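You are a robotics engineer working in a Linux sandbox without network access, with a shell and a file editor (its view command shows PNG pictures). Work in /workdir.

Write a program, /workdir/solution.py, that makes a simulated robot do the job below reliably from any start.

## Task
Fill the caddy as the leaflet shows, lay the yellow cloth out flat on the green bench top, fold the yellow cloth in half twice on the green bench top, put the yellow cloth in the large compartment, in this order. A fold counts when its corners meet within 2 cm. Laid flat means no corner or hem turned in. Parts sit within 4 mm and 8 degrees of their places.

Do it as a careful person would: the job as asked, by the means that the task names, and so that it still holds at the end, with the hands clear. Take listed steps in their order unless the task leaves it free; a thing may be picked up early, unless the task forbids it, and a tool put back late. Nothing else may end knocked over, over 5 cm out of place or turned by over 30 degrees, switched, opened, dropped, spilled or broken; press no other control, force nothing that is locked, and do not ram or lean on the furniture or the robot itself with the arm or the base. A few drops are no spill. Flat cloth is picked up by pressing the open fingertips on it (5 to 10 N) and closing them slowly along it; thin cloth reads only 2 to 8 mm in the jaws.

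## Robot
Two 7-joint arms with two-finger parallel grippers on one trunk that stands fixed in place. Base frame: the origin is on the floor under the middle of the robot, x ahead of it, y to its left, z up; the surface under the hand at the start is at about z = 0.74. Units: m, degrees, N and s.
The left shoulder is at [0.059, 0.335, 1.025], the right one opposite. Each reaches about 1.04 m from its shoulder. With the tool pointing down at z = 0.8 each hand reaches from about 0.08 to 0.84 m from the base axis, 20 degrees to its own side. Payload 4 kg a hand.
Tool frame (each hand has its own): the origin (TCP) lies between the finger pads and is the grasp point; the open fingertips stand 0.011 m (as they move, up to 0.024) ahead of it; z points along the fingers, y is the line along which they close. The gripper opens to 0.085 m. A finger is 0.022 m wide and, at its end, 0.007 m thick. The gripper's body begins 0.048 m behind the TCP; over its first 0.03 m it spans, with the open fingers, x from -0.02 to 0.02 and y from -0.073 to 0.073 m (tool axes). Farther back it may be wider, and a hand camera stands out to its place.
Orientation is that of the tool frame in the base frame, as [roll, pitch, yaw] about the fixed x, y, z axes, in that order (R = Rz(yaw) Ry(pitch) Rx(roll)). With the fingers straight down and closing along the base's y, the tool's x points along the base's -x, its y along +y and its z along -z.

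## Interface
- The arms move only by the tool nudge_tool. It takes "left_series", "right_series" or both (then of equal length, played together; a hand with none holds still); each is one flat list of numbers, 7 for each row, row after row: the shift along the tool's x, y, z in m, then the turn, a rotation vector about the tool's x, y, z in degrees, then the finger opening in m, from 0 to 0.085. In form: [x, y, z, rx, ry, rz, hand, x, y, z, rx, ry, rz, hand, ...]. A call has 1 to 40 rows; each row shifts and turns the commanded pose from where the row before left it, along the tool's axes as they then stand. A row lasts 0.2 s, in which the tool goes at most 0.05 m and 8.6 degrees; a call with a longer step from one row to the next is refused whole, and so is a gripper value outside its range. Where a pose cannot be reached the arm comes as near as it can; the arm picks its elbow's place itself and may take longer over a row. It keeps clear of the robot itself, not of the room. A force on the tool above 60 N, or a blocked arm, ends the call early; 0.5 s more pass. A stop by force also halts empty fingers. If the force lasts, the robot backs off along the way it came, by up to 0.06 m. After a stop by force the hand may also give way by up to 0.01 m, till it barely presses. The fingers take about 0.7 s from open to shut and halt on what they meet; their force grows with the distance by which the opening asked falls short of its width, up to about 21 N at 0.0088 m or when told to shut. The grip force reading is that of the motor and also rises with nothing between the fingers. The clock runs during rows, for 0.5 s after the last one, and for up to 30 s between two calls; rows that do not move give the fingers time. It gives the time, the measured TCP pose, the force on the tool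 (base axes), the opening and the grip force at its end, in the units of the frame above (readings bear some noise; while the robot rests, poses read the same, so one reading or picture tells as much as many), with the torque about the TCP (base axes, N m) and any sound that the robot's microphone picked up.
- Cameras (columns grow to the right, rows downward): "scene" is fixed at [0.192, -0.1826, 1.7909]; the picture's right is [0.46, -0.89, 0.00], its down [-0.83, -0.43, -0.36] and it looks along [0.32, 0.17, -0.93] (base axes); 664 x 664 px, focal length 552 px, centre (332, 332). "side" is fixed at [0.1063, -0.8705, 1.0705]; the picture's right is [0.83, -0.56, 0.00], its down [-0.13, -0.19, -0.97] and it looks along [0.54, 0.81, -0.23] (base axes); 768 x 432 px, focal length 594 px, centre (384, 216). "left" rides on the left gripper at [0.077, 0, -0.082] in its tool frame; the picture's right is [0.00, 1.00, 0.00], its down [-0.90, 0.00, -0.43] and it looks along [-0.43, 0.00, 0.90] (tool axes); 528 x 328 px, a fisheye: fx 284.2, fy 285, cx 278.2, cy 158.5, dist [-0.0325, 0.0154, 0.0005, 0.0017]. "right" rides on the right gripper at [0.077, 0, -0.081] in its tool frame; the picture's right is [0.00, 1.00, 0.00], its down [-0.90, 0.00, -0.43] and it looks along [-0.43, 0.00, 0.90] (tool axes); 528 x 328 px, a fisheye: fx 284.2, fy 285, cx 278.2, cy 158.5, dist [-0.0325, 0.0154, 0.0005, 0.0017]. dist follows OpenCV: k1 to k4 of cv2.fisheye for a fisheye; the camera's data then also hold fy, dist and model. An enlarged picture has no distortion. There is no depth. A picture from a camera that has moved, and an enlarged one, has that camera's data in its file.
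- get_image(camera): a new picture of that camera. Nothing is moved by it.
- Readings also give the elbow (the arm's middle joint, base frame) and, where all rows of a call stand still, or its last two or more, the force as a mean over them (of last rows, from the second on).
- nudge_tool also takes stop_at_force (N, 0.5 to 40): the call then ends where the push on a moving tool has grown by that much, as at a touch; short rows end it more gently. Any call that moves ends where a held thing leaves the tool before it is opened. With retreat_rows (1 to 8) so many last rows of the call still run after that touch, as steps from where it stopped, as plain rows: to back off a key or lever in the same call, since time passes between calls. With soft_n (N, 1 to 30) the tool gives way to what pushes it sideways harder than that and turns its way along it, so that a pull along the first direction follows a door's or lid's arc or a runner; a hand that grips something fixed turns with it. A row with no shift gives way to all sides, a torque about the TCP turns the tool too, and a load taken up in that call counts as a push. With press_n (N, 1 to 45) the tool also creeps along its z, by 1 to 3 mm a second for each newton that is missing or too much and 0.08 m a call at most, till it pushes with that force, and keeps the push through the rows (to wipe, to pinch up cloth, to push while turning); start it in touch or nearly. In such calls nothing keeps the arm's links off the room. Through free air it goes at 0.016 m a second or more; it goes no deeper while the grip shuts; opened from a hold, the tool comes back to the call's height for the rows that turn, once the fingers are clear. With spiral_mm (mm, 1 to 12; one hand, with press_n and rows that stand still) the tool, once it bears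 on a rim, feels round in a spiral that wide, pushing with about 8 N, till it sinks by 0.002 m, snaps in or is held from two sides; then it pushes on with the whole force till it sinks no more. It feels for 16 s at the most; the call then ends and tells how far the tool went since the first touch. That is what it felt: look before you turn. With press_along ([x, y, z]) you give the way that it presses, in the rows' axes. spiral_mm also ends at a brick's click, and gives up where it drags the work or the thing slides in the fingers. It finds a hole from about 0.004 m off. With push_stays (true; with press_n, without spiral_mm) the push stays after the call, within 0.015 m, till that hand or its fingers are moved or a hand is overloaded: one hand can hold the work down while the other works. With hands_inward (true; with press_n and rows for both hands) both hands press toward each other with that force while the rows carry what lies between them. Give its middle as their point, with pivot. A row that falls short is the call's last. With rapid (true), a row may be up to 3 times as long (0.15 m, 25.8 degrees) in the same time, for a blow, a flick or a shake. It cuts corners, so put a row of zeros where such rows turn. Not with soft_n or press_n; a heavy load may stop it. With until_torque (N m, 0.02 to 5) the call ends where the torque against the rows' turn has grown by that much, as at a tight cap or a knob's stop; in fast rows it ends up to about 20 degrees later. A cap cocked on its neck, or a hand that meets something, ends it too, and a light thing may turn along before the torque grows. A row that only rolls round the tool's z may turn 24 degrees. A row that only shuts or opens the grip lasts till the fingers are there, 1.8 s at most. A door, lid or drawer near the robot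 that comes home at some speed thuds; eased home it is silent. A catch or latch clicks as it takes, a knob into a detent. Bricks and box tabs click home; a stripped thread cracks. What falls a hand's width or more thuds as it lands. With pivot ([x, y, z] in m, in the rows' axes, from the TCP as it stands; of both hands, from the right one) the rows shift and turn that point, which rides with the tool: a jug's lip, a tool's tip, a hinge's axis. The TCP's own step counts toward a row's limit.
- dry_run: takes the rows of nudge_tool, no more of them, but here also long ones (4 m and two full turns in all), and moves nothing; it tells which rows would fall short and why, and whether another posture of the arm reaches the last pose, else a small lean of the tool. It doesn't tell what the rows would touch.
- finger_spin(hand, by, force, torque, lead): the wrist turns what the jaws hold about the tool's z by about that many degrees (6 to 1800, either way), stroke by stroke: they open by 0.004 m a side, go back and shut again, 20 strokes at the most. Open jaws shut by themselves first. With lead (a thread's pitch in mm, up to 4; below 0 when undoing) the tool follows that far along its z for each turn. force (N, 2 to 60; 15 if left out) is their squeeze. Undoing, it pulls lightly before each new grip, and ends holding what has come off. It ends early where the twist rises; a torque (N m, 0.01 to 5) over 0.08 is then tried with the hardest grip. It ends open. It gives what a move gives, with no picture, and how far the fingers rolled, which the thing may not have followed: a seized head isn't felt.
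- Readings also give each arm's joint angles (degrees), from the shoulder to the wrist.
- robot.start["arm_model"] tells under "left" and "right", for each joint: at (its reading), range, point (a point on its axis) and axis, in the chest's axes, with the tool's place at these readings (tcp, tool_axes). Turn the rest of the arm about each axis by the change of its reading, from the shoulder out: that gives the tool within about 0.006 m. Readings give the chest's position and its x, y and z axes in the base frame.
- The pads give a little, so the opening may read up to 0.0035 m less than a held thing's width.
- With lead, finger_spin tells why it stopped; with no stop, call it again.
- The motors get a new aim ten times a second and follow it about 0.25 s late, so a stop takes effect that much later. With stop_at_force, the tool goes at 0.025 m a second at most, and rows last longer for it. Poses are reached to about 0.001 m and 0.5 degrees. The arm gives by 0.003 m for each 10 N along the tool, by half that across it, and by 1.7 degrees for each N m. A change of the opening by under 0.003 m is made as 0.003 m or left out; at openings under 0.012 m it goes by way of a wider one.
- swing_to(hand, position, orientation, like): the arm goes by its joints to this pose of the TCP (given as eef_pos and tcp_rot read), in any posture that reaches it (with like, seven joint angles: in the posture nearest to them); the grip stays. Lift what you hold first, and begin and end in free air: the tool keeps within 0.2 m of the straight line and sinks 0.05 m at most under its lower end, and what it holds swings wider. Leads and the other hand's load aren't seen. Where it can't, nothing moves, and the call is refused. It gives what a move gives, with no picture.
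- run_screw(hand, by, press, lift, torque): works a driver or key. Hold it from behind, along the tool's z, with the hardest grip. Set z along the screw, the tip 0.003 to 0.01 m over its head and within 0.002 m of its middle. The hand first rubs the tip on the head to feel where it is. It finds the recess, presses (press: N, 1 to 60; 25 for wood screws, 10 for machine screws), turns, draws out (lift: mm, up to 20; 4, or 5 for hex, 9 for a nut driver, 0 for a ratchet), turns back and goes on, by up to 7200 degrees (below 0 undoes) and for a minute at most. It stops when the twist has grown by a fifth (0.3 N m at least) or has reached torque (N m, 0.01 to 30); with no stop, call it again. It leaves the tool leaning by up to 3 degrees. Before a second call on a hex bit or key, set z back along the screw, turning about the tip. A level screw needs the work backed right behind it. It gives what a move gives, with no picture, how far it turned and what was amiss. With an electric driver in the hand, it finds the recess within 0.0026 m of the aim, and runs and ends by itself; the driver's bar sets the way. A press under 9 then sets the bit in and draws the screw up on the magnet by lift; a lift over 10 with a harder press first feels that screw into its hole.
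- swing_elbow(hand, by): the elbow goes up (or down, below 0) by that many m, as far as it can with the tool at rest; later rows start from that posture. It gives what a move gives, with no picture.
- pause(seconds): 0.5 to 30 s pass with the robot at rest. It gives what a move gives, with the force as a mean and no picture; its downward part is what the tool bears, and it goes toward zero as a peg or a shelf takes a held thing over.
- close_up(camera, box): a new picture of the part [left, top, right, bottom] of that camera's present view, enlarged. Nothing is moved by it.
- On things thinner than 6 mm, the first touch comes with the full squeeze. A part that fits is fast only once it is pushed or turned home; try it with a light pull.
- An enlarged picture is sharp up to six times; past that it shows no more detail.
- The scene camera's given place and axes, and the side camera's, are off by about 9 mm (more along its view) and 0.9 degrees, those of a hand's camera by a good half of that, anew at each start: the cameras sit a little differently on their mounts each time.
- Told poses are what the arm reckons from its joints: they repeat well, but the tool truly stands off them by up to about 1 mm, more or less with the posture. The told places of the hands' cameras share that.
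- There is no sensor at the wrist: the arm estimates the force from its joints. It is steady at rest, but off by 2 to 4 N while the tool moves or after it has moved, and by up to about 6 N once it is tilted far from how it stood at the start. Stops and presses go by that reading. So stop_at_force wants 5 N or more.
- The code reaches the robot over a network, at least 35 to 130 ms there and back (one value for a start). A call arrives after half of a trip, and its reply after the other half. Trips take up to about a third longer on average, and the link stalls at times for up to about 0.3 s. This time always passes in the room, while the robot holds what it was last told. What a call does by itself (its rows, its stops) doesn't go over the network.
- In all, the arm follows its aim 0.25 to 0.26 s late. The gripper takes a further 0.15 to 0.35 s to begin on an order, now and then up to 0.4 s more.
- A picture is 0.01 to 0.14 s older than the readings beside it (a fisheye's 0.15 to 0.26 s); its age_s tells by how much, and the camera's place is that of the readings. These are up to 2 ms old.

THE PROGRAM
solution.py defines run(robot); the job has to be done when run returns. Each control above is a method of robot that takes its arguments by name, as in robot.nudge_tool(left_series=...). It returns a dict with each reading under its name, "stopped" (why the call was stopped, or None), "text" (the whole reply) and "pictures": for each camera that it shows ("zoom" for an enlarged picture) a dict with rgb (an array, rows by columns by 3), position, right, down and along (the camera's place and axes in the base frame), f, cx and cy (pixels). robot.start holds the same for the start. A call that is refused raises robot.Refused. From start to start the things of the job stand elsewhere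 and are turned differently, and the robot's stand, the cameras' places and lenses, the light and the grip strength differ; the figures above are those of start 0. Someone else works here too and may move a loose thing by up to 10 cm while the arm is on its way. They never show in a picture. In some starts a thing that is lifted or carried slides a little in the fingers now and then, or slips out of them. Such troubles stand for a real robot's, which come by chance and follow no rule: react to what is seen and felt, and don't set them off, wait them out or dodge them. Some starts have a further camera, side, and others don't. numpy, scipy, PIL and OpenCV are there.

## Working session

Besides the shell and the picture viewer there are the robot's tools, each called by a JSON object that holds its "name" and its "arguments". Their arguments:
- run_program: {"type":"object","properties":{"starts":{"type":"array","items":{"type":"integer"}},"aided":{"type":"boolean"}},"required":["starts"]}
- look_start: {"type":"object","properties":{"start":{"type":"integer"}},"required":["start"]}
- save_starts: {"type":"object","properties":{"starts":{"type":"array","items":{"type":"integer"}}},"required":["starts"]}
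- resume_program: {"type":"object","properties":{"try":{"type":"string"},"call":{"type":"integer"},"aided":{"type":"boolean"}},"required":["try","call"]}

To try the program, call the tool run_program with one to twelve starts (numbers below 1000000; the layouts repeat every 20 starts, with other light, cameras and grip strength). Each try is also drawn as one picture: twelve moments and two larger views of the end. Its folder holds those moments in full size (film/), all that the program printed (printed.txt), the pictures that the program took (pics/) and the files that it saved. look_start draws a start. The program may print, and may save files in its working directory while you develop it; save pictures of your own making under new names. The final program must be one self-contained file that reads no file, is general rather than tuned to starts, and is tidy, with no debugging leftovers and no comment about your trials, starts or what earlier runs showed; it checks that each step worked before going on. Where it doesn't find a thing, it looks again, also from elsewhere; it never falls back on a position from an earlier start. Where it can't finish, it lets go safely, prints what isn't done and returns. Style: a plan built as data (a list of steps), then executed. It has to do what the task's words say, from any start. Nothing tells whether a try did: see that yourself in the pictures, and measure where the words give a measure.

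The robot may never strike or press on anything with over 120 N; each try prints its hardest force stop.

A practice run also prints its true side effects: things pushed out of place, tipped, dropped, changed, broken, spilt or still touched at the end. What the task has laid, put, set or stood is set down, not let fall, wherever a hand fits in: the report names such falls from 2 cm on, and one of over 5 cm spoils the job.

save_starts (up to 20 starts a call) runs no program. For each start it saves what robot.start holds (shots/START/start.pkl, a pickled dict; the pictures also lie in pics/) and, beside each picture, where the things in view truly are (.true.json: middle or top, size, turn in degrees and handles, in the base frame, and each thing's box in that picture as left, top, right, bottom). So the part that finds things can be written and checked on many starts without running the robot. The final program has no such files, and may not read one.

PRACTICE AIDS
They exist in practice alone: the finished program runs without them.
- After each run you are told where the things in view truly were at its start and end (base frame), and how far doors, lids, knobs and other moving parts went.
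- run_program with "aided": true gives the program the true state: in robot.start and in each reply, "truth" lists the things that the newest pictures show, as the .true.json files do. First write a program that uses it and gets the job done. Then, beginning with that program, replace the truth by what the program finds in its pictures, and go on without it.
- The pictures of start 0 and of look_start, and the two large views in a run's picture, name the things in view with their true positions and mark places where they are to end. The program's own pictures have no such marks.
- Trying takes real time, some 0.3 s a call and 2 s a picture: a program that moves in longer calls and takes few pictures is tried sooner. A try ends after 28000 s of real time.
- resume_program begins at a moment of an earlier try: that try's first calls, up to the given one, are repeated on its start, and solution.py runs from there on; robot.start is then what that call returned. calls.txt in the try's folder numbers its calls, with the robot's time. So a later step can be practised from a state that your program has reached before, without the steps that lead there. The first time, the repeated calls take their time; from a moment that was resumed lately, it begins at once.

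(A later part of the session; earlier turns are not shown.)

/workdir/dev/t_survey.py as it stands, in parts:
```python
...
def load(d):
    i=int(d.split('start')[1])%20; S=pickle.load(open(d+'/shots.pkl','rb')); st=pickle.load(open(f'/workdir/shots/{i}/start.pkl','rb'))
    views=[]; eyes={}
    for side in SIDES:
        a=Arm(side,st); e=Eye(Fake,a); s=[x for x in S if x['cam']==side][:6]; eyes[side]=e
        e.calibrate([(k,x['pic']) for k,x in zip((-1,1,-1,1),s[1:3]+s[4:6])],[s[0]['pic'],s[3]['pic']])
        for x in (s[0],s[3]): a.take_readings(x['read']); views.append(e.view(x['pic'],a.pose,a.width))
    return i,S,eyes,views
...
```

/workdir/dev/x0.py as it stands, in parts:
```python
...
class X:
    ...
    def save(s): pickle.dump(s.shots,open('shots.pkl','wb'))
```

```bash
cd /workdir; cat dev/src/40_things.py dev/src/50_workplace.py
```

```text
# ---------------------------------------------------------------- the things of the job

def likeness(chart, colour, blur=0.0025):
    """How like a colour (red, blue, light) each cell is, from 0 to 1."""
    tones = np.minimum(np.dstack(chart.tones(blur / chart.cell)), (0.85, 1.0, 1.0))
    return np.exp(-0.5 * np.sum(((tones - colour) / (0.15, 0.11, 0.5)) ** 2, -1)) * chart.seen


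def is_green(chart):
    return chart.seen & (chart.red < 0.13) & (np.abs(chart.blue) < 0.13)


def is_yellow(chart):
    """The cloth: deep yellow, with the paler sheen that borders on it."""
    deep = chart.opened(chart.seen & (chart.blue < -0.5) & (chart.red > 0.2), 0.005)
    return (chart.gaps(deep) < 0.008) & chart.seen & (chart.red > 0.2) & (chart.blue < -0.27) if deep.any() else deep


CADDY_SIZE = (0.22774, 0.34374)
CADDY_WALL = 0.00574
CADDY_FLOOR = BENCH + 0.006
CADDY_TOP = BENCH + 0.030
CADDY_WOOD = (0.51, -0.19, -0.1)
COMPARTMENT = (np.array([0.0, 0.0585]), (0.212, 0.210))


def wall_edges(inset):
    """The top edges of the caddy's walls, outer (inset 0) or inner, with the side on which the wall's top lies."""
    x, y = np.multiply(CADDY_SIZE, 500) - inset * 1000
    z, turn = CADDY_TOP * 1000, 1 if inset else -1
    return edge_model([edge for s in (1, -1) for edge in (
        ((s * x, 10 - y, z), (s * x, y - 10, z), (s * turn, 0, 0), 40),
        ((10 - x, s * y, z), (x - 10, s * y, z), (0, s * turn, 0), 26))])


def spot_of(x):
    return Spot(x[:2], np.degrees(x[2]))


def shows_caddy(views, spot):
    """Whether the side walls and the end walls both show where they should, with the green bench beyond them."""
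    points, tangents, inward = wall_edges(0.0)
    ends, seen, found = np.abs(tangents[:, 0]) > 0.5, 0, 0
    points, tangents, inward = spot.place(points), tangents @ spin(spot.yaw).T, inward @ spin(spot.yaw).T
    for view in views:
        pixels, _, steps = snap_to_edges(view, view.redness(0.5), points, tangents, inward, 2)
        beyond = view.green_at(points - 0.005 * inward) | view.green_at(at_height(points - 0.006 * inward, BENCH))
        seen = seen + view.sees(points)
        found = found + (view.sees(points) & beyond & (steps > 0.03) & (length(pixels - view.project(points)) < 1.2))
    return all(found[walls].sum() >= max(6, 0.4 * seen[walls].sum()) for walls in (ends, ~ends))


def fit_caddy(views, spot, reaches=(8, 6, 3, 2)):
    """The caddy's place from the edges of its walls' tops, or None if they are not there."""
    x = np.array([*spot.xy, np.radians(spot.yaw)])
    for reach in reaches:
        model = wall_edges(0.0) if reach > 5 else np.hstack([wall_edges(0.0), wall_edges(CADDY_WALL)])
        spot, pairings = spot_of(x), []
        for view in views:
            image = view.redness(1.0 if reach > 5 else 0.5)
            tangents, inward = model[1:] @ spin(spot.yaw).T
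            pixels, normals, steps = snap_to_edges(view, image, spot.place(model[0]), tangents, inward, reach)
            good = (steps > 0.03) & view.sees(spot.place(model[0]))
            pairings.append((view, model[0][good], pixels[good], normals[good], 1.0))
        x, _ = align(pairings, x, lambda x, view, points: view.project(spot_of(x).place(points)), reach)
    return spot_of(x) if shows_caddy(views, spot_of(x)) else None


def find_caddy(views, centre, reach, leaflet):
    """The caddy's Spot, turned so that its pockets lie toward -y, or None."""
    chart = Chart(views, CADDY_TOP, centre, reach, 0.004)
    wood = likeness(chart, CADDY_WOOD) * (leaflet.gap(chart.points) > 0)
    score, spot = chart.best_fit(wood, is_green(chart), CADDY_SIZE, (0.004, 0.025), 3)
    spot = fit_caddy(views, spot) if score > 1.0 else None
    if spot is None:
        return None
    floor = Chart(views, CADDY_FLOOR, spot.xy, 0.21, 0.001)
    lines = cv2.GaussianBlur(floor.light, (0, 0), 4) - floor.light
    half = block(np.arange(-0.08, 0.081, 0.002), np.arange(-0.15, -0.07, 0.002), [0.0])
    ends = [replace(spot, yaw=spot.yaw + turn) for turn in (0, 180)]
    return max(ends, key=lambda end: np.abs(floor.read(lines, end.place(half))).mean())


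def rounded(size, radius, z):
    """Points round a rectangle with rounded corners, at a height."""
    rays = np.array([toward(angle) for angle in np.arange(7.5, 360, 15)])
    return at_height(np.sign(rays) * (np.asarray(size) / 2 - radius) + radius * rays, z)


@dataclass(frozen=True, eq=False)
class Part:
    """A part as the leaflet shows it. Its outline is that of a `body` with clean edges and of rough `bristles`."""
    name: str
    size: tuple
    colour: tuple
    seat: tuple             # x, y and turn of its place in the caddy
    rim: float              # height of what it has to go between
    tips: float             # height of the fingertips above its foot when it is held
    gauge: float            # the opening when it is held
    body: tuple             # length, width, corner radius, lower and upper height
    bristles: tuple = ()

    @property
    def round(self):
        return self.size[0] == self.size[1]

    @property
    def shape(self):
        """Points of its convex outline, and the weight that each deserves in a fit."""
        solids = [(solid, weight) for solid, weight in ((self.body, 1.0), (self.bristles, 0.15)) if solid]
        rings = [(rounded(solid[:2], solid[2], z), weight) for solid, weight in solids for z in solid[3:]]
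        return np.vstack([ring for ring, _ in rings]), np.repeat([weight for _, weight in rings], 24)

    def seat_in(self, caddy):
        return Spot(caddy.place(self.seat[:2]), caddy.yaw + self.seat[2])


DIVIDER = Part("divider", (0.214, 0.008, 0.036), (0.46, -0.01, -0.6), (0.0, -0.052, 0), 0.024, 0.016, 0.008,
               (0.214, 0.008, 0.001, 0.001, 0.0355))
CREAM_BRUSH = Part("cream brush", (0.12, 0.035, 0.038), (0.41, -0.2, -0.4), (-0.030, -0.089, 0), 0.008, 0.026, 0.031,
                   (0.12, 0.035, 0.008, 0.003, 0.012), (0.110, 0.029, 0.002, 0.036))
BLACK_BRUSH = replace(CREAM_BRUSH, name="black brush", colour=(0.39, 0.06, -1.6), seat=(-0.030, -0.140, 0))
DAUBER = Part("dauber", (0.036, 0.036, 0.036), (0.58, -0.21, -0.87), (0.068, -0.089, 90), 0.008, 0.022, 0.031,
              (0.036, 0.036, 0.018, 0.001, 0.012), (0.031, 0.031, 0.0155, 0.035))
TIN = Part("red tin", (0.036, 0.036, 0.024), (0.85, 0.1, -0.4), (0.068, -0.140, 90), 0.008, 0.012, 0.0355,
           (0.036, 0.036, 0.018, 0.014, 0.022))
PARTS = (DIVIDER, CREAM_BRUSH, BLACK_BRUSH, DAUBER, TIN)


def silhouette(view, points, weights, placed):
    """Samples along a convex shape's outline in a view: points, placed tangents and weights."""
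    pixels = view.project(placed)
    ring = cv2.convexHull(np.float32(pixels), returnPoints=False).ravel()
    rows = []
    for a, b in zip(ring, np.roll(ring, -1)):
        count = int(np.ceil(length(pixels[a] - pixels[b]) / 6))
        rows += [[*(points[a] + share * (points[b] - points[a])), *unit(placed[b] - placed[a]), min(weights[[a, b]])]
                 for share in (np.arange(count) + 0.5) / count]
    rows = np.array(rows)
    return rows[:, :3], rows[:, 3:6], rows[:, 6]


def fit_outline(view, part, guess, place, reaches, stiffness=0.0):
    """Fits `place(x, points)` of a part to its outline against the green bench; returns x and the share that fits."""
    image, x = 0.7 * view.redness(1.4), np.array(guess, float)
    shape, trust = part.shape
    for reach in reaches:
        points, tangents, weights = silhouette(view, shape, trust, place(x, shape))
        placed = place(x, points)
        inward = np.cross(tangents, placed - view.origin)
        inward = unit(inward * np.sum(inward * (place(x, shape).mean(0) - placed), -1)[:, None])
        pixels, normals, steps = snap_to_edges(view, image, placed, tangents, inward, reach)
        seen = view.sees(placed)
        good = seen & (steps > 0.012)
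        if good.sum() < 6:
            return x, 0.0
        pairing = (view, points[good], pixels[good], normals[good], weights[good] if reach < 8 else 1.0)
        x, misses = align([pairing], x, lambda x, view, points: view.project(place(x, points)), reach, stiffness)
    return x, np.sum(misses < 1.5) / seen.sum()


def fit_part(view, part, spot, reaches=(14, 8, 4, 3)):
    """The Spot of a part that stands on the bench near a guess, and the share of its outline that fits."""
    x, share = fit_outline(view, part, [*spot.xy, np.radians(spot.yaw)],
                           lambda x, points: spot_of(x).place(points) + BENCH * UP, reaches, (0, 0, 1.0))
    return spot_of(x), share


LEAFLET_TOP = BENCH + 0.27


class Patch:
    """A flat outline on the bench, which may be empty."""

    def __init__(self, chart, mask):
        self.chart, self.gaps = chart, chart.gaps(mask) - 1.0

    def gap(self, points):
        return self.chart.read(self.gaps, points) + 1.0


class Bench:
    """What is known of the bench top and of the things on it."""

    def __init__(self, views):
        chart = Chart(views, BENCH, (0.62, 0.0), np.array([0.55, 0.9]), 0.003)
        greens = chart.outlines(chart.opened(is_green(chart), 0.012))
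        if not greens or area(greens[0]) < 0.2:
            raise Trouble("the green bench top is not in sight")
        centre, self.size, yaw = cv2.minAreaRect(np.float32(np.vstack([g for g in greens if area(g) > 0.02])))
        self.top = Spot(np.array(centre), yaw)
        self.reach = np.abs(spin(yaw)[:2, :2]) @ self.size / 2 + 0.02
        white = (chart.red > 0.15) & (chart.red < 0.45) & (chart.blue > 0.0) & (chart.light > -0.35)
        sheets = [line for line in chart.outlines(chart.opened(white & (self.inset(chart.points) > 0.015), 0.007))
                  if area(line) > 0.002]
        self.leaflet = Patch(chart, chart.filled(hull(np.vstack(sheets))) if sheets else np.zeros_like(white))
        self.caddy, self.cloth, self.spots = None, None, {}
        self.update(views, PARTS)

    def update(self, views, parts):
        """Finds the caddy, the cloth and these parts anew in views of the whole bench."""
        self.caddy = find_caddy(views, self.top.xy, self.reach, self.leaflet) if self.caddy is None else (
            fit_caddy(views, self.caddy) or find_caddy(views, self.top.xy, self.reach, self.leaflet))
        if self.caddy is None:
            raise Trouble("the caddy is not in sight")
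        chart = Chart(views, BENCH + 0.01, self.top.xy, self.reach, 0.0025)
        self.cloth = Patch(chart, is_yellow(chart) & self.open_top(chart.points))
        self.spots = {}
        for part in parts:
            spot = self.search(views, part, self.top.xy, self.reach, 0.0025)
            if spot is not None:
                self.spots[part] = spot

    def inset(self, points):
        """How far points lie within the bench's edges."""
        return -self.top.gap(points, self.size)

    def open_top(self, points):
        return (self.inset(points) > 0) & (self.leaflet.gap(points) > 0.004) & (self.caddy.gap(points, CADDY_SIZE) > 0)

    def room(self, points, but=None):
        """The distance from points to the nearest thing, leaving out one part or the cloth."""
        gaps = [self.leaflet.gap(points), self.caddy.gap(points, CADDY_SIZE)]
        gaps += [spot.gap(points, part.size) for part, spot in self.spots.items() if part is not but]
        return np.min(gaps + ([] if but is self.cloth else [self.cloth.gap(points)]), axis=0)

    def hand_room(self, pose):
        """How far a hand in this pose keeps from the leaflet, which leans back."""
        centres, radii = pose.pos + HAND_BALLS[:, :3] @ pose.axes.T, HAND_BALLS[:, 3]
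        gaps = self.leaflet.gap(centres - np.outer(centres[:, 2] - BENCH, [0.35, 0.0, 0.0]))
        return float(np.min(np.maximum(gaps, centres[:, 2] - LEAFLET_TOP) - radii))

    def search(self, views, part, centre, reach, cell):
        """The Spot on the open bench top that looks most like a part, or None."""
        chart = Chart(views, BENCH + part.size[2] - 0.004, centre, reach, cell)
        like = likeness(chart, part.colour, 0.0025 if part.bristles else 0.001)
        like *= (self.inset(chart.points) > -0.02) & (self.leaflet.gap(chart.points) > 0) & ~is_yellow(chart)
        like *= self.caddy.gap(chart.points, CADDY_SIZE) > 0.002
        foreign = np.float32(~is_green(chart) & ~is_yellow(chart) & (self.inset(chart.points) > 0))
        core = np.maximum(np.subtract(part.size[:2], 0.01), 0.006)
        step = 180 if part.round else 3 if part is DIVIDER else 10
        score, spot = chart.best_fit(like, -0.6 * np.maximum(like, 0.7 * foreign), core, (0.014, 0.026), step)
        self.score = score
        return spot if score > 0.3 else None
# ---------------------------------------------------------------- the arms at the bench

CRUISE = BENCH + 0.13


class Workplace:
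    """The arms, their cameras and what these have shown of the bench."""

    def __init__(self, robot):
        self.rig = Rig(robot)
        self.arms = list(self.rig.arms.values())
        self.eyes = {arm: Eye(self.rig, arm) for arm in self.arms}
        self.bench = None

    @staticmethod
    def stations(arm, shift=(0.0, 0.0)):
        """Poses from which an arm sees its half of the bench, the inner one first."""
        targets = [at_height(np.add((0.5, arm.sign * y), shift), BENCH) for y in (0.16, 0.5)]
        return [viewing_pose(target, 0.47, arm.sign * 90, -16) for target in targets]

    def reach(self, arm, pose, **options):
        """Takes an empty hand to a pose, by the joints where rows cannot get it there."""
        if any(map(arm.can_run, arm.routes(pose, CRUISE))):
            stopped = self.rig.travel(arm, pose, CRUISE, **options)
        else:
            self.rig.go(arm, arm.raised(arm.aim, CRUISE), **options)
            stopped = self.rig.swing(arm, pose, arm.posture(pose))
        if stopped:
            raise Trouble(f"the {arm.side} arm was stopped on its way: {stopped}")

    def park(self, arm):
        home = Pose(arm.around(arm.sign * 47, 0.40, 1.02), arm.sign * 110)
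        if length(arm.aim.pos - home.pos) > 0.02:
            self.reach(arm, home, speed=0.24)

    def get_ready(self):
        """Brings the arms into a known posture, calibrates their cameras and finds everything on the bench."""
        views = []
        for arm in self.arms:
            outer = self.stations(arm)[1]
            self.rig.swing(arm, outer, arm.posture(outer))
        for arm, eye in self.eyes.items():
            shots, fingers = [], []
            for pose in self.stations(arm):
                self.reach(arm, pose, opening=WIDE_OPEN, still=3)
                shots.append((eye.picture(), arm.pose, arm.width))
                fingers += eye.finger_pictures()
            eye.calibrate(fingers, [shot[0] for shot in shots])
            views += [eye.view(*shot) for shot in shots]
        self.bench = Bench(views)
        for arm in self.arms:
            arm.room = self.bench.hand_room

    def survey(self, parts, shift=(0.0, 0.0)):
        """Looks over the whole bench again."""
        views = []
        for arm, eye in self.eyes.items():
            self.park(self.rig.other(arm))
            for pose in self.stations(arm, shift):
                self.reach(arm, pose, opening=WIDE_OPEN, still=3, speed=0.24)
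                views.append(eye.look(None))
        self.bench.update(views, parts)
        return views

    def viewpoint(self, arm, target, distance, heading):
        """A pose from which an arm sees a target from above, with about this heading, or None."""
        options = itertools.product((0, 30, -30, 60, -60, 90, -90, 135, -135, 180), (0, -15, 12, 24, 36))
        for turn, pitch in sorted(options, key=lambda option: abs(option[0]) / 6 + abs(option[1] + 5)):
            pose = viewing_pose(target, distance, heading + turn, pitch)
            if arm.posture(pose, 10) is not None:
                return pose
        return None

    def look_at(self, arm, target, distance, heading, box=MIDDLE_BOX):
        pose = self.viewpoint(arm, target, distance, heading)
        if pose is None:
            raise Trouble(f"the {arm.side} hand cannot get a view of {np.round(target, 2)}")
        self.park(self.rig.other(arm))
        self.reach(arm, pose, opening=WIDE_OPEN, still=3, speed=0.24)
        return self.eyes[arm].look(box)
```

```bash
cd /workdir; cat dev/src/60_filling.py
```

```text
# ---------------------------------------------------------------- filling the caddy

class Mishap(Exception):
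    """Something went amiss that a fresh look and another go can mend."""


@dataclass(frozen=True)
class Grasp:
    """How a hand holds a part: pitched about the closing line, and `shift` off its middle toward the camera."""
    arm: Arm
    part: Part
    pitch: float
    shift: float

    def pose(self, spot, foot, roll=0.0):
        """The tool's pose for the part at a Spot that is turned like the hand's heading; `roll` tips it on its side."""
        tips = [-self.shift, 0.0, self.part.tips + 0.008 * abs(toward(self.pitch)[1])]
        upright = with_tips_at(tips, 0.0, lean_toward((1.0, 0.0), self.pitch), self.part.gauge)
        turn = spin(spot.yaw) @ turn_matrix(np.radians([roll, 0.0, 0.0]))
        foot += abs(toward(roll)[1]) * self.part.size[1] / 2
        return Pose.from_axes(at_height(spot.xy, foot) + turn @ upright.pos, turn @ upright.axes)

    def strain(self, spot, roll):
        """The wrist's angle when it stands the part at a Spot, or None if it cannot."""
        postures = [self.arm.posture(self.pose(spot, BENCH + height, roll)) for height in (0.0, 0.07)]
        return None if any(joints is None for joints in postures) else float(np.degrees(postures[0][6]))

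    def least_roll(self, spot, roll):
        """How much of a roll has to stay for the arm to reach a Spot."""
        return next((roll * share for share in (0.0, 0.3, 0.6) if self.strain(spot, roll * share) is not None), roll)

    def solid(self, points):
        """Points of the held part in the tool's frame."""
        pose = self.pose(Spot(np.zeros(2)), 0.0)
        return (points - pose.pos) @ pose.axes


@dataclass(frozen=True)
class Transfer:
    grasp: Grasp
    source: Spot
    goal: Spot
    roll: float
    seats: bool
    cost: float


class Filler:
    """Takes parts from the bench to their places in the caddy."""

    PITCHES = (0, 7, -7, 14, -14, 22, -22)
    RELAY_COST = 10
    GOES = 10

    def __init__(self, place):
        self.place, self.rig, self.bench = place, place.rig, place.bench
        self.seated = []

    def fit(self, part):
        for _ in range(self.GOES):
            try:
                if self.attempt(part):
                    self.seated.append(part)
                    return
            except Mishap as mishap:
                print(f"{part.name}: {mishap}")
        raise Trouble(f"the {part.name} does not get into its place")

    def attempt(self, part):
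        """Moves a part to its seat or to where the other hand can take it; tells whether it is seated."""
        self.find(part)
        transfer = self.plan(part)
        arm = transfer.grasp.arm
        self.examine(arm, part, transfer.source.yaw)
        transfer = self.plan(part)
        if transfer.grasp.arm is not arm:
            return False
        grasp = self.pick(transfer.grasp, transfer.source)
        if not transfer.seats:
            self.set_down(grasp, transfer.goal)
            return False
        seat = self.sight_seat(grasp, transfer)
        if seat is None:
            self.set_down(grasp, transfer.source)
            self.place.survey(self.loose())
            raise Mishap("the caddy is not where it was")
        if not self.insert(grasp, seat, transfer.roll):
            self.rig.go(arm, arm.aim.shifted(0.03 * UP), speed=0.06)
            self.set_down(grasp, transfer.source)
            raise Mishap("it did not go home")
        return True

    def loose(self):
        return [part for part in PARTS if part not in self.seated]

    # ---- finding

    def find(self, part):
        for shift in ((0.0, 0.0), (-0.06, 0.03)):
            if part not in self.bench.spots:
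                self.place.survey(self.loose(), shift)
        if part not in self.bench.spots:
            raise Trouble(f"the {part.name} is not in sight")

    def examine(self, arm, part, heading):
        """Measures from close by where a part stands."""
        for _ in range(3):
            guess = self.bench.spots.pop(part)
            view = self.place.look_at(arm, at_height(guess.xy, BENCH + 0.02), 0.17 + 0.4 * part.size[0], heading)
            spot = self.bench.search([view], part, guess.xy, 0.2, 0.0015)
            if spot is None:
                raise Mishap("it is not where it was")
            fitted, share = fit_part(view, part, spot)
            self.bench.spots[part] = fitted if share > 0.4 else spot
            log('examine',part.name,round(share,2),off(part,fitted),off(part,spot))
            if share > 0.4 and length(spot.xy - guess.xy) < 0.04:
                return
        raise Trouble(f"the {part.name} does not stand as it should")

    # ---- planning

    def finger_room(self, grasp, spot):
        side = grasp.part.size[1] / 2 + 0.015
        fingers = block((-grasp.shift - 0.011, -grasp.shift + 0.011), (-side - 0.012, -side, side, side + 0.012), [0])
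        return float(self.bench.room(spot.place(fingers), but=grasp.part).min())

    def ways(self, grasp, spot, step, rolls=(0,)):
        """The turns of a Spot, `step` apart, at which a grasp works, each with its roll and its wrist angle."""
        turned = [replace(spot, yaw=spot.yaw + turn) for turn in range(0, 360, step)]
        return [(way, roll, strain) for way in turned for roll in rolls
                if (strain := grasp.strain(way, roll)) is not None]

    def transfer(self, arm, part, source, goal, seats):
        """The easiest way for an arm to take a part from one Spot to another, or None."""
        step = 30 if part.round else 180
        shifts = (0.035, 0.06) if part is DIVIDER else (0.0,) if part.round else (0.0, 0.03)
        rolls = (0,) if not seats else (12, -12) if part is DIVIDER else (6, -6, 9, -9)
        best = None
        for pitch, shift in itertools.product(self.PITCHES, shifts):
            grasp, base = Grasp(arm, part, pitch, shift), abs(pitch) + 150 * (shift - shifts[0])
            goals = self.ways(grasp, goal, 180 if seats else step, rolls) if not best or base < best.cost else []
            goals = [(end, roll, last, abs(grasp.least_roll(end, roll))) for end, roll, last in goals]
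            for start, _, first in self.ways(grasp, source, step) if goals else []:
                cramped = 1200 * np.clip(0.012 - self.finger_room(grasp, start), 0.0, 0.03)
                for end, roll, last, slant in goals:
                    cost = base + cramped + abs(roll) / 10 + slant * (30 if part is DIVIDER else 2.5)
                    cost += (abs(first - last) + abs(first) / 2) / 100
                    if not best or cost < best.cost:
                        best = Transfer(grasp, start, end, roll, seats, cost)
        return best

    def free_spots(self, part):
        """Spots on the open bench with room for a part and for fingers, those between the arms first."""
        near = np.array([0.48, 0.0])
        grid = block(np.arange(-0.3, 0.31, 0.03), np.arange(-0.39, 0.4, 0.03), [0.0])[:, :2] + near
        outline = block(np.linspace(-0.5, 0.5, 7) * part.size[0], np.array([-0.5, 0.5]) * part.size[1], [0.0])
        spots = []
        for yaw in (0,) if part.round else (0, 45, 90, 135):
            points = grid[:, None] + Spot(np.zeros(2), yaw).place(outline[:, :2])
            room = np.minimum(self.bench.room(points, but=part), self.bench.inset(points)).min(1)
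            spots += [(length(xy - near) - 4 * min(gap, 0.06), Spot(xy, yaw)) for xy, gap in zip(grid, room) if gap > 0.03]
        return [spot for _, spot in sorted(spots, key=lambda pair: pair[0])]

    def plan(self, part):
        """A Transfer to the part's seat, or else to a Spot from which one is possible."""
        source, seat = self.bench.spots[part], part.seat_in(self.bench.caddy)
        arms = sorted(self.place.arms, key=lambda arm: length(arm.shoulder[:2] - seat.xy))
        options = [way for arm in arms if (way := self.transfer(arm, part, source, seat, True))]
        if all(way.cost > self.RELAY_COST for way in options):
            relays = (self.relay(arms, part, source, spot, seat) for spot in self.free_spots(part)[:40])
            options += itertools.islice(filter(None, relays), 3)
        if not options:
            raise Trouble(f"no hand can bring the {part.name} to its place")
        return min(options, key=lambda way: way.cost)

    def relay(self, arms, part, source, spot, seat):
        """The first of two Transfers that seat a part by way of a Spot, with the cost of both, or None."""
        second = self.transfer(arms[0], part, spot, seat, True)
        firsts = [way for arm in arms if second and (way := self.transfer(arm, part, source, spot, False))]
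        first = min(firsts, key=lambda way: way.cost, default=None)
        return first and replace(first, cost=first.cost + second.cost + self.RELAY_COST)

    # ---- handling

    def holds(self, grasp):
        return abs(grasp.arm.width - grasp.part.gauge) < 0.0025 + 0.06 * grasp.part.gauge

    def let_go(self, arm):
        self.rig.grip({arm: arm.width + 0.007}, 2)
        self.rig.go(arm, arm.aim.shifted(0.045 * UP), speed=0.12)

    def pick(self, grasp, spot):
        """Grips a part where it stands; returns the grasp as it turned out."""
        arm, part, pose = grasp.arm, grasp.part, grasp.pose(spot, BENCH)
        spare = np.clip(2 * self.finger_room(grasp, spot) + 0.02, 0.012, 0.03)
        above = pose.shifted((part.size[2] - part.tips + 0.015) * UP)
        self.place.reach(arm, above, opening=part.size[1] + spare, still=3)
        found, share = fit_part(self.place.eyes[arm].look(), part, spot, (20, 10, 4))
        log('pre',part.name,round(share,2),(spot.local(found.xy)*1000).round(1),off(part,found))
        if share < 0.35 or length(found.xy - spot.xy) > 0.006:
            raise Mishap("it is not where it was")
        blocked = self.rig.feel(arm, pose, pose.pos[2])
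        if not blocked or arm.pose.pos[2] < pose.pos[2] + 0.003:
            self.rig.trim(arm, pose)
            if self.clasp(grasp):
                hand = Spot(spot.xy + (arm.pose.pos - pose.pos)[:2], spot.yaw)
                found, share = fit_part(self.place.eyes[arm].look(), part, hand, (14, 8, 4))
                log('picked',part.name,arm.side,grasp.pitch,arm.width,round(share,2),(hand.local(found.xy)*1000).round(1),off(part,found))
                del self.bench.spots[part]
                return replace(grasp, shift=grasp.shift + (hand.local(found.xy)[0] if share > 0.4 else 0.0))
        self.let_go(arm)
        raise Mishap("the fingers did not get hold of it")

    def clasp(self, grasp):
        self.rig.grip({grasp.arm: grasp.part.size[1]}, 2)
        self.rig.grip({grasp.arm: 0.0})
        return self.holds(grasp)

    def check_hold(self, grasp):
        if not self.holds(grasp):
            log('LOST',grasp.arm.width); show(grasp.arm); self.rig.robot.get_image(camera='scene'); log(tr(grasp.part))
            self.let_go(grasp.arm)
            raise Mishap("it slipped out of the fingers")

    def carry(self, grasp, spot, roll=0.0):
        """Carries the held part to just over a Spot."""
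        arm = grasp.arm
        line = np.linspace(arm.aim.pos[:2], spot.xy, 20)
        height = 0.085 if self.bench.cloth.gap(line).min() < grasp.part.size[0] / 2 + 0.04 else 0.056
        goal = grasp.pose(spot, BENCH + 0.056, roll)
        self.rig.travel(arm, goal, goal.pos[2] + height - 0.056, speed=0.15, still=2)
        self.check_hold(grasp)

    def set_down(self, grasp, spot):
        arm, pose = grasp.arm, grasp.pose(spot, BENCH)
        self.carry(grasp, spot)
        self.rig.feel(arm, pose.shifted(-0.002 * UP), pose.pos[2])
        self.rig.bear_down(arm, [arm.aim] * 5, 6)
        log('set',grasp.part.name,round((arm.pose.pos[2]-pose.pos[2])*1000,1))
        self.let_go(arm)
        self.bench.spots[grasp.part] = spot

    def sight_seat(self, grasp, transfer):
        """Carries the part over its seat and looks at the caddy; returns the seat as it lies now, or None."""
        arm, views = grasp.arm, []
        self.carry(grasp, transfer.goal, transfer.roll)
        over = arm.aim
        for pose in (over.shifted(at_height(shift * toward(over.heading), 0.0)) for shift in (0.0, 0.04, -0.04)):
            if views and not arm.can_run([pose]):
                continue
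            if views:
                self.rig.go(arm, pose, speed=0.1, still=2)
            views.append(self.place.eyes[arm].look(None, [grasp.solid(grasp.part.shape[0])]))
            caddy = fit_caddy(views, self.bench.caddy, (16, 8, 6, 3, 2))
            log('hover',caddy and offc(caddy), 'in hand',inhand(grasp),transfer.roll,grasp.least_roll(transfer.goal,transfer.roll))
            if caddy is not None:
                self.bench.caddy, seat = caddy, grasp.part.seat_in(caddy)
                return replace(seat, yaw=transfer.goal.yaw + wrap(seat.yaw - transfer.goal.yaw, 180))
        return None

    def insert(self, grasp, seat, roll):
        """Dips the part's low edge into the seat, slides it against the seat's side and rights it there.

        Returns whether it is home; if not, it is in the hand.
        """
        arm, part = grasp.arm, grasp.part
        side, last = np.sign(roll), grasp.least_roll(seat, roll)
        home = grasp.pose(seat, CADDY_FLOOR, last)

        def pose(x, y, tilt, foot):
            return grasp.pose(replace(seat, xy=seat.place([x, side * y])), foot, tilt)

        sweep = 0.0 if part.round else 0.0025
        entry = pose(sweep, 0.0025, roll, CADDY_FLOOR)
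        self.rig.go(arm, entry.at(arm.aim.pos[2]), speed=0.05)
        self.rig.feel(arm, entry.shifted((part.rim - 0.004) * UP), entry.pos[2] + part.rim)
        foot = CADDY_FLOOR + arm.pose.pos[2] - entry.pos[2]
        rows = (0, 2, 7, 9, 15, 21, 24, 30)
        course = np.array([(sweep, 0.0025, roll), (sweep, 0.0025, roll), (-sweep, 0.0025, roll), (0, 0.0025, roll),
                           (0, -0.0028, roll), (0, -0.002, last), (0, 0, last), (0, 0, last)])
        steps = np.array([np.interp(range(rows[-1]), rows, values) for values in course.T]).T
        self.rig.bear_down(arm, [pose(*step, foot) for step in steps], 6)
        if arm.pose.pos[2] > home.pos[2] + 0.0015:
            self.rig.bear_down(arm, [arm.aim] * 8, 9)
        log('foot',round((foot-CADDY_FLOOR)*1000,1),'left',round((arm.pose.pos[2]-home.pos[2])*1000,1),arm.force,inhand(grasp))
        self.check_hold(grasp)
        if arm.pose.pos[2] > home.pos[2] + 0.009:
            return False
        rise = self.feel_top(grasp, home)
        self.rig.robot.get_image(camera=arm.side)
        t=tr(part); c=truth('wooden caddy'); log('SEATED',part.name,'rise',round(rise*1000,1),t and ((Spot(np.array(c['centre'][:2]),c['yaw']).local(t['centre'])-part.seat[:2])*1000).round(1),t and round((t['centre'][2]-part.size[2]/2-CADDY_FLOOR)*1000),t and t.get('tilt'),'caddy',offc(self.bench.caddy))
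        if abs(rise) < 0.0025:
            return True
        self.rig.grip({arm: part.size[1] + 0.012})
        self.rig.feel(arm, home.shifted(rise * UP), home.pos[2] + rise)
        self.clasp(grasp)
        self.check_hold(grasp)
        return False

    def feel_top(self, grasp, home):
        """Lets go and taps the part's top with the shut fingers; returns how far above its place that is."""
        arm, part = grasp.arm, grasp.part
        tap = home.shifted((part.size[2] - part.tips + fingertip(0.0) - fingertip(part.gauge)) * UP)
        self.rig.grip({arm: arm.width + 0.007}, 2)
        self.rig.go(arm, tap.shifted(0.018 * UP), speed=0.08)
        self.rig.grip({arm: 0.0})
        self.rig.feel(arm, tap.shifted(-0.005 * UP), tap.pos[2])
        rise = arm.pose.pos[2] - tap.pos[2]
        self.rig.go(arm, tap.shifted(0.02 * UP), speed=0.08)
        return rise
```

```bash
cd /workdir/dev; cat dbg.py common2.py e10.py e11.py e8.py last.sh lastn.sh; tail -22 ../runs/042_start0/calls.txt | cut -c1-150
```

```text
# ---- development helpers
import pickle, time
np.set_printoptions(precision=4, suppress=True, linewidth=220)
SHOTS = []
LOG = open('log.txt', 'w')
def log(*a):
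    print('[%.0f]' % LAST.get('clock', 0), *a, file=LOG, flush=True)
LAST = {}
class Spy:
    def __init__(s, robot):
        s.robot = robot; s.start = robot.start; s.Refused = robot.Refused; s.n = 0; s.verbose = False
        LAST.update(robot.start)
    def __getattr__(s, name):
        def f(**kw):
            r = getattr(s.robot, name)(**kw); s.n += 1
            LAST.update(r)
            if name in ('get_image', 'close_up'):
                SHOTS.append(dict(n=s.n, cam=kw['camera'], pic=list(r['pictures'].values())[0], truth=r.get('truth'),
                                  read={k: v for k, v in LAST.items() if k not in ('pictures', 'text', 'truth', 'arm_model')}))
            if r.get('stopped') or any('sound' in k or 'heard' in k for k in r):
                if s.verbose or 'changed by as much' not in str(r.get('stopped')):
                    log('  !', s.n, name, str(r.get('stopped'))[:150], {k: v for k, v in r.items() if 'sound' in k or 'heard' in k})
            return r
        return f
def truth(name):
    for t in LAST.get('truth') or []:
        if name in t['name']: return t
def show(arm, tag=''):
    log(tag, arm.side, 'pos', arm.pose.pos, 'h %.1f' % arm.pose.heading, 'err', ((arm.pose.pos - arm.aim.pos) * 1000).round(1), 'F', arm.force, 'w', arm.width, 'q', np.degrees(arm.joints).round())
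def save_shots():
    pickle.dump(SHOTS, open('shots.pkl', 'wb'))
NAMES={'divider':'divider','cream brush':'cream shoe brush','black brush':'black shoe brush','dauber':'round dauber','red tin':'red wax tin'}
def tr(p): return truth(NAMES[p.name])
def off(p,s):
    t=tr(p)
    return t and ((s.local(t['centre'])*1000).round(1).tolist(),0 if p.round else round(float(wrap(s.yaw-t['yaw'],180)),1))
def offc(s):
    t=truth('wooden caddy')
    return t and ((s.local(t['centre'])*1000).round(1).tolist(),round(float(wrap(s.yaw-t['yaw'])),2))
def inhand(g):
    t=tr(g.part)
    return t and (((np.array(t['centre'])-g.arm.pose.pos)@g.arm.pose.axes-g.solid(np.array([0,0,g.part.size[2]/2])))*1000).round(1).tolist()+[t.get('tilt')]
def cloth(robot,tag,cam='scene'):
    if cam: robot.get_image(camera=cam)
    t=truth('cloth')
    if t is None: log(tag,'not seen'); return None
    c=np.array(t['own_corners']); d=[int(round(1000*length(c[i]-c[j]))) for i,j in ((0,1),(1,2),(2,3),(3,0),(0,2),(1,3))]
    log(tag,t['own_corners'],'open',t['lies_open'],'top',t['top_z'],'d',d)
    return c
def overhead(rig,arm,c,d=0.36,box=MIDDLE_BOX):
    for h in (20,60,100,0,140):
      for pitch in (0,10,20):
        p=viewing_pose(at_height(c,0.74),d,arm.sign*h,pitch)
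        if arm.posture(p) is not None:
            rig.travel(arm,p,0.86,still=3,opening=0.085); rig.robot.close_up(camera=arm.side,box=list(box)); return
def variant():
    try:
        n=int(open('/workdir/dev/counter').read())
        try: open('/workdir/dev/counter','w').write(str(n+1))
        except Exception as e: log('no write',e)
        return n
    except Exception as e: log('no read',e); return 0
def diag_pose(inner,inward,w,z,facing,tilt=0,pitch=0):
    """inner: xy of the inner finger's pad; tilt>0 raises the outer finger"""
    h=bearing(inward)+90*facing
    A=turn_matrix(np.radians([*lean_toward(-inward,tilt),0]))@turn_matrix(np.radians([*lean_toward(toward(h),pitch),0]))@spin(h)@FINGERS_DOWN
    y=A[:,1]*np.sign(A[:2,1]@inward)
    return Pose.from_axes(at_height(inner,z+0.008*abs(np.sin(np.radians(pitch))))-y*w/2-A[:,2]*fingertip(w),A)
def stroke(rig,f,ws,force,z=BENCH+0.005,lag=2,wait=4):
    rig.move({a:[f[a](ws[0],BENCH+0.04),f[a](ws[0],z)] for a in f},openings={a:ws[0] for a in f},speed=0.15)
    ws=[ws[0]]*wait+list(ws[1:])+[ws[-1]]*lag; late=[ws[0]]*lag+ws[:-lag]
    rig.play({a:[(f[a](v,z),w) for w,v in zip(ws,late)] for a in f},press_n=force)
def corner_pose(tip_pos,hem,body,phi,bend,flip=1,w=0.0):
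    hem=at_height(hem,0); down=-UP*np.cos(np.radians(phi))+at_height(body,0)*np.sin(np.radians(phi))
    D=unit(hem+down); X=unit(down-hem)
    n=np.cross(hem,down)*np.sign(np.cross(hem,at_height(body,0))@-UP)
    Z=D*np.cos(np.radians(bend))+n*np.sin(np.radians(bend)); X=X*flip
    A=np.array([X,np.cross(Z,X),Z]).T
    return Pose.from_axes(tip_pos-A[:,2]*fingertip(w),A)
def frame(c):
    c=c[:,:2]; es=[unit(c[1]-c[0]+c[2]-c[3]),unit(c[3]-c[0]+c[2]-c[1])]; v=max(es,key=lambda e:abs(e[1])); v=v*np.sign(v[1])
    return c.mean(0),-across(v),v
def away(rig):
    rig.move({a:[a.aim.shifted([0,0,0.04])] for a in (rig.left,rig.right)})
def peek(rig,m,tag):
    rig.travel(rig.right,Pose(np.array([0.4,-0.3,0.95]),rig.right.aim.heading),0.85); overhead(rig,rig.left,m); return cloth(rig.robot,tag,None)
def crease_pose(tip,trail,roll,facing,opening=0.0,pitch=0):
    h=bearing(trail)+90*facing
    A=turn_matrix(np.radians([*lean_toward(trail,roll),0]))@turn_matrix(np.radians([*lean_toward(toward(h),pitch),0]))@spin(h)@FINGERS_DOWN
    return Pose.from_axes(tip-A[:,2]*fingertip(opening),A)
def pinch(rig,f,span,force=8,rows=8):
    """f: {arm: opening,z -> pose}"""
    rig.move({a:[f[a](span,BENCH+0.05),f[a](span,BENCH+0.006)] for a in f},openings={a:span for a in f},speed=0.15)
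    ws=[span]*4+list(np.linspace(span,0,rows+1)[1:])+[0,0]; lag=[span]*2+ws[:-2]
    rig.play({a:[(f[a](v,BENCH+0.006),w) for w,v in zip(ws,lag)] for a in f},press_n=force)
    for a in f: show(a,'pinched')
def lay(rig,holds,centre,trail,hang,run,end=0.013,roll=45):
    """holds: {arm:(offset,facing,pitch)}; centre: where the crease ends"""
    def P(a,s,z,r,w=0.0):
        off,facing,pitch=holds[a]
        return crease_pose(at_height(centre+off+trail*s,BENCH+z),trail,r,facing,w,pitch)
    rig.move({a:[P(a,run,hang+0.02,25)] for a in holds},speed=0.12,still=2)
    yield 'hang'
    rig.move({a:[P(a,run*0.45,hang*0.55,35)] for a in holds},speed=0.1)
    yield 'mid'
    rig.move({a:[P(a,0,end,roll)] for a in holds},speed=0.08,still=1)
    yield 'down'
    ws=[0.008,0.016,0.024,0.024,0.024]; lag=[0,0]+ws[:-2]
    rig.play({a:[(P(a,0,end+v*0.35,roll,v),w) for w,v in zip(ws,lag)] for a in holds})
    rig.move({a:[P(a,-0.035,0.045,roll,0.024),P(a,-0.04,0.12,0,0.024)] for a in holds},speed=0.08)
    yield 'off'
def run(robot):
  robot=Spy(robot); rig=Rig(robot); L,R=rig.left,rig.right
  try:
    c=cloth(robot,'start'); m,u,v=frame(c); far=(c[1,:2]+c[2,:2])/2; m=far-u*0.1465
    # smooth the near corners
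    ins={L:unit(u-v),R:unit(u+v)}; fac={L:1,R:-1}
    f={a:(lambda w,z,a=a:diag_pose(m-ins[a]*(0.207-0.065),ins[a],w,z,fac[a],2.0)) for a in ins}
    for a in ins: rig.travel(a,f[a](0.0,0.82),0.88,opening=0.0)
    stroke(rig,f,np.linspace(0.0,0.08,11),6); cloth(robot,'stroked','side'); away(rig)
    peek(rig,m,'smoothed')
  except Trouble as e: log(e)
  finally: save_shots()
def run(robot):
  robot=Spy(robot); rig=Rig(robot); L,R=rig.left,rig.right; k=variant(); log('variant',k)
  try:
    c=cloth(robot,'start'); m,u,v=frame(c); side={L:1,R:-1}
    if k==0:
        holds={L:(v*0.128,-1,0),R:(-v*0.128,1,0)}
        f={a:(lambda w,z,a=a:crease_pose(at_height(m+holds[a][0],z),u,0,holds[a][1],w,0)) for a in holds}
        for a in holds: rig.travel(a,f[a](0.06,0.85),0.88)
        pinch(rig,f,0.07,rows=10); cloth(robot,'pinched','side')
        holds={L:(v*0.131,-1,0),R:(-v*0.131,1,0)}
        rig.move({a:[f[a](0,BENCH+0.15)] for a in holds},speed=0.1,still=2); cloth(robot,'up','side'); show(L); show(R)
        for tag in lay(rig,holds,m,u,0.125,0.17,roll=38): pass
        peek(rig,m+u*0.07,'end'); return
    A=0.058; h=0.1465-A/np.sqrt(2)
    ins={a:unit(-u-side[a]*v) for a in side}
    f={a:(lambda w,z,a=a:diag_pose(m+h*(u+side[a]*v),ins[a],w,z,-side[a],0,-8 if a is R else 0)) for a in ins}
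    f={a:(lambda w,z,a=a:diag_pose(m+h*(u+side[a]*v),ins[a],w,z,side[a],0,8 if a is R else 0)) for a in ins}
    for a in ins: rig.travel(a,f[a](0.0,0.82),0.88,opening=0.044)
    stroke(rig,f,np.linspace(0.044,0.0,8),8); show(L); show(R); cloth(robot,'pinched','side')
    flips={a:max((1,-1),key=lambda fl:corner_pose(np.zeros(3),-side[a]*v,u,-90,-90,fl).axes[:,0]@a.aim.axes[:,0]) for a in side}
    def P(a,s,z,phi,bend,w=0.0,out=0.0): return corner_pose(at_height(m+h*((1-2*s)*u+side[a]*v)+out*unit(side[a]*v-u),z),-side[a]*v,u,phi,bend,flips[a],w)
    way=[(0.05,0.765,-70,-70),(0.2,.80,-40,-35),(0.5,.835,0,0),(0.8,.80,50,35),(0.98,.752,90,70)]
    rig.move({a:[P(a,*w) for w in way] for a in side},speed=0.12,still=2); cloth(robot,'over','side'); show(L); show(R)
    if k==1:
        ws=[0.015,0.03,0.045,0.06,0.06,0.06,0.06]; late=[0,0]+ws[:-2]
        rig.play({a:[(P(a,0.98,0.752+x*0.25,90,70,x),w) for w,x in zip(ws,late)] for a in side}); cloth(robot,'open','side')
    else:
        rig.play({a:[(P(a,0.98,0.752,90,70+4*min(i,5),0.0),0.014) for i in range(6)] for a in side}); cloth(robot,'ajar','side')
        rig.move({a:[P(a,0.98,0.752,90,90,0.014,0.06)] for a in side},speed=0.05); cloth(robot,'swept','side')
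    away(rig); c=peek(rig,m-u*0.07,'released')
    ins={a:unit(u-side[a]*v) for a in side}
    f={a:(lambda w,z,a=a:diag_pose(m-ins[a]*(0.207-0.07),ins[a],w,z,side[a],2.0)) for a in ins}
    for a in ins: rig.travel(a,f[a](0.0,0.82),0.88,opening=0.0)
    stroke(rig,f,np.linspace(0.0,0.084,11),6,z=BENCH+0.007); away(rig)
    peek(rig,m-u*0.07,'smoothed')
  except Trouble as e: log(e)
  finally: save_shots()
def run(robot):
  robot=Spy(robot)
  try:
    place=Workplace(robot); place.get_ready(); f=Filler(place)
    for p in PARTS: f.fit(p)
    for a in place.arms: place.park(a)
    log('FILLED',robot.n)
  except Trouble as e: log('TROUBLE',e); print(e)
  finally: save_shots()
#!/bin/bash
# last.sh [npics] [cols] [size]: log of the newest run and a montage of its last pictures
cd /workdir; rm -f my/a.png; d=$(ls -d runs/* | tail -1); cut -c1-260 $d/log.txt | tail -${LINES_MAX:-40}; tail -1 $d/calls.txt | cut -c1-100
[ -n "$1" ] && python3 dev/mont.py my/a.png ${2:-3} ${3:-450} $(ls $d/pics/*.png | sort -t/ -k4 -n | tail -$1)
#!/bin/bash
# lastn.sh N pattern cols size: logs of the newest N runs and a montage of their own pictures matching pattern
cd /workdir/dev; python3 - "$@" <<'PY'
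import sys,glob,pickle,os,re
from mont import mont
n=int(sys.argv[1]); pat=sys.argv[2] if len(sys.argv)>2 else ''; ims=[]
if os.path.exists('/workdir/my/a.png'): os.remove('/workdir/my/a.png')
for d in sorted(glob.glob('/workdir/runs/*'))[-n:]:
    print('==',d[14:]); print(''.join(l[:230].rstrip()+'\n' for l in open(d+'/log.txt') if not re.search(os.environ.get('SKIP','^$'),l)),end='')
    if pat and os.path.exists(d+'/shots.pkl'): ims+=[s['pic']['rgb'] for s in pickle.load(open(d+'/shots.pkl','rb')) if re.search(pat,s['cam'])]
if ims: mont(ims[-int(os.environ.get('NMAX',24)):],'/workdir/my/a.png',int(sys.argv[3]),int(sys.argv[4]))
PY
107 222.8 s nudge_tool
108 222.9 s get_image
109 223.8 s nudge_tool
110 226.8 s nudge_tool
111 230.1 s nudge_tool
112 230.2 s close_up
113 230.2 s get_image
114 238.0 s nudge_tool
115 245.0 s nudge_tool
116 246.8 s nudge_tool
117 253.5 s nudge_tool
118 253.6 s get_image
119 256.5 s nudge_tool
120 256.6 s get_image
121 259.3 s nudge_tool
122 261.5 s nudge_tool
123 263.8 s nudge_tool
124 266.2 s nudge_tool
125 269.2 s nudge_tool
126 272.2 s nudge_tool
127 281.3 s nudge_tool
128 281.4 s close_up
```

```bash
cd /workdir; cat runs/042_start0/log.txt | cut -c1-250; ls runs/042_start0 runs/042_start0/pics; python3 - <<'E'
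import pickle
s=pickle.load(open('/workdir/runs/042_start0/shots.pkl','rb'))
for t in s[-1]['truth']: print(t)
from PIL import Image
Image.fromarray(s[-1]['pic']['rgb']).save('/workdir/my/a.png')
E
```

```text
[230] variant 0
[230] start [[0.402, 0.241, 0.741], [0.693, 0.261, 0.741], [0.714, -0.031, 0.744], [0.424, -0.047, 0.75]] open 0.99 top 0.75 d [292, 293, 291, 289, 414, 409]
[254] pinched left pos [0.5507 0.2331 0.7656] h -86.3 err [0. 0. 0.] F [-2.2  0.3  7.9] w 0.0029 q [ 18.  46.  11.  95. -12.  40. -94.]
[254] pinched right pos [ 0.568  -0.0209  0.7655] h 94.1 err [0. 0. 0.] F [-0.7 -0.1  8.4] w 0.0029 q [  36.   55.    9.   72.  -10.   53. -110.]
[254] pinched [[0.435, 0.245, 0.741], [0.664, 0.259, 0.741], [0.685, -0.034, 0.744], [0.458, -0.046, 0.75]] open 0.8 top 0.77 d [229, 294, 227, 292, 375, 368]
[256] up [[0.532, 0.25, 0.768], [0.537, 0.243, 0.767], [0.578, -0.041, 0.764], [0.553, -0.038, 0.77]] open 0.07 top 0.913 d [9, 287, 26, 289, 295, 281]
[256]  left pos [0.5484 0.2364 0.9088] h -85.8 err [-0.2 -0.2 -4.8] F [ 0.12 -1.16 -1.01] w 0.0024 q [ 20.  33.  15.  88.  -9.  60. -97.]
[256]  right pos [ 0.5674 -0.0253  0.9073] h 94.1 err [-0.5 -0.7 -6.3] F [0.33 2.18 0.39] w 0.0029 q [  36.   45.   11.   65.   -8.   71. -111.]
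[281] end [[0.664, 0.26, 0.741], [0.664, 0.248, 0.742], [0.685, -0.032, 0.752], [0.685, -0.031, 0.741]] open 0.51 top 0.757 d [12, 281, 11, 292, 293, 280]
runs/042_start0:
calls.txt
film
film.png
log.txt
pics
printed.txt
shots.pkl
solution.py

runs/042_start0/pics:
155_zoom.json
155_zoom.png
156_scene.json
156_scene.png
162_side.json
162_side.png
164_side.json
164_side.png
174_zoom.json
174_zoom.png
{'name': 'wooden caddy', 'centre': [0.602, -0.34, 0.755], 'size': [0.228, 0.344, 0.03], 'yaw': 97.0, 'tilt': 0, 'foot_top_z': [0.74, 0.77]}
{'name': 'divider', 'centre': [0.375, 0.355, 0.744], 'size': [0.214, 0.008, 0.036], 'yaw': -98.0, 'tilt': 90, 'foot_top_z': [0.74, 0.748]}
{'name': 'cream shoe brush', 'centre': [0.631, -0.097, 0.759], 'size': [0.12, 0.035, 0.038], 'yaw': 121.0, 'tilt': 0, 'foot_top_z': [0.74, 0.778]}
{'name': 'round dauber', 'centre': [0.271, 0.933, 0.017], 'size': [0.036, 0.036, 0.036], 'yaw': 158.0, 'tilt': 93, 'foot_top_z': [-0.009, 0.044]}
{'name': 'red wax tin', 'centre': [0.287, 0.566, 0.012], 'size': [0.036, 0.036, 0.024], 'yaw': -48.0, 'tilt': 180, 'foot_top_z': [0.0, 0.024]}
{'name': 'yellow cloth', 'centre': [0.605, 0.111, 0.742], 'corners': [[0.518, 0.254, 0.746], [0.539, -0.042, 0.744], [0.685, -0.032, 0.752], [0.664, 0.26, 0.741]], 'top_z': 0.757, 'own_corners': [[0.664, 0.26, 0.741], [0.664, 0.248, 0.742], [0.685, -0.032, 0.752], [0.685, -0.031, 0.741]], 'lies_open': 0.51}
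{'name': 'green bench top', 'top': [0.68, -0.1, 0.74], 'size': [1.28, 0.68], 'yaw': -90.0}
{'name': 'large compartment', 'top': [0.544, -0.348, 0.746], 'size': [0.212, 0.21], 'yaw': 97.0}
{'name': 'shoe care set leaflet', 'centre': [0.909, -0.103, 0.873], 'size': [0.42, 0.193, 0.265], 'yaw': -89.0, 'tilt': 0, 'foot_top_z': [0.74, 1.005]}
```

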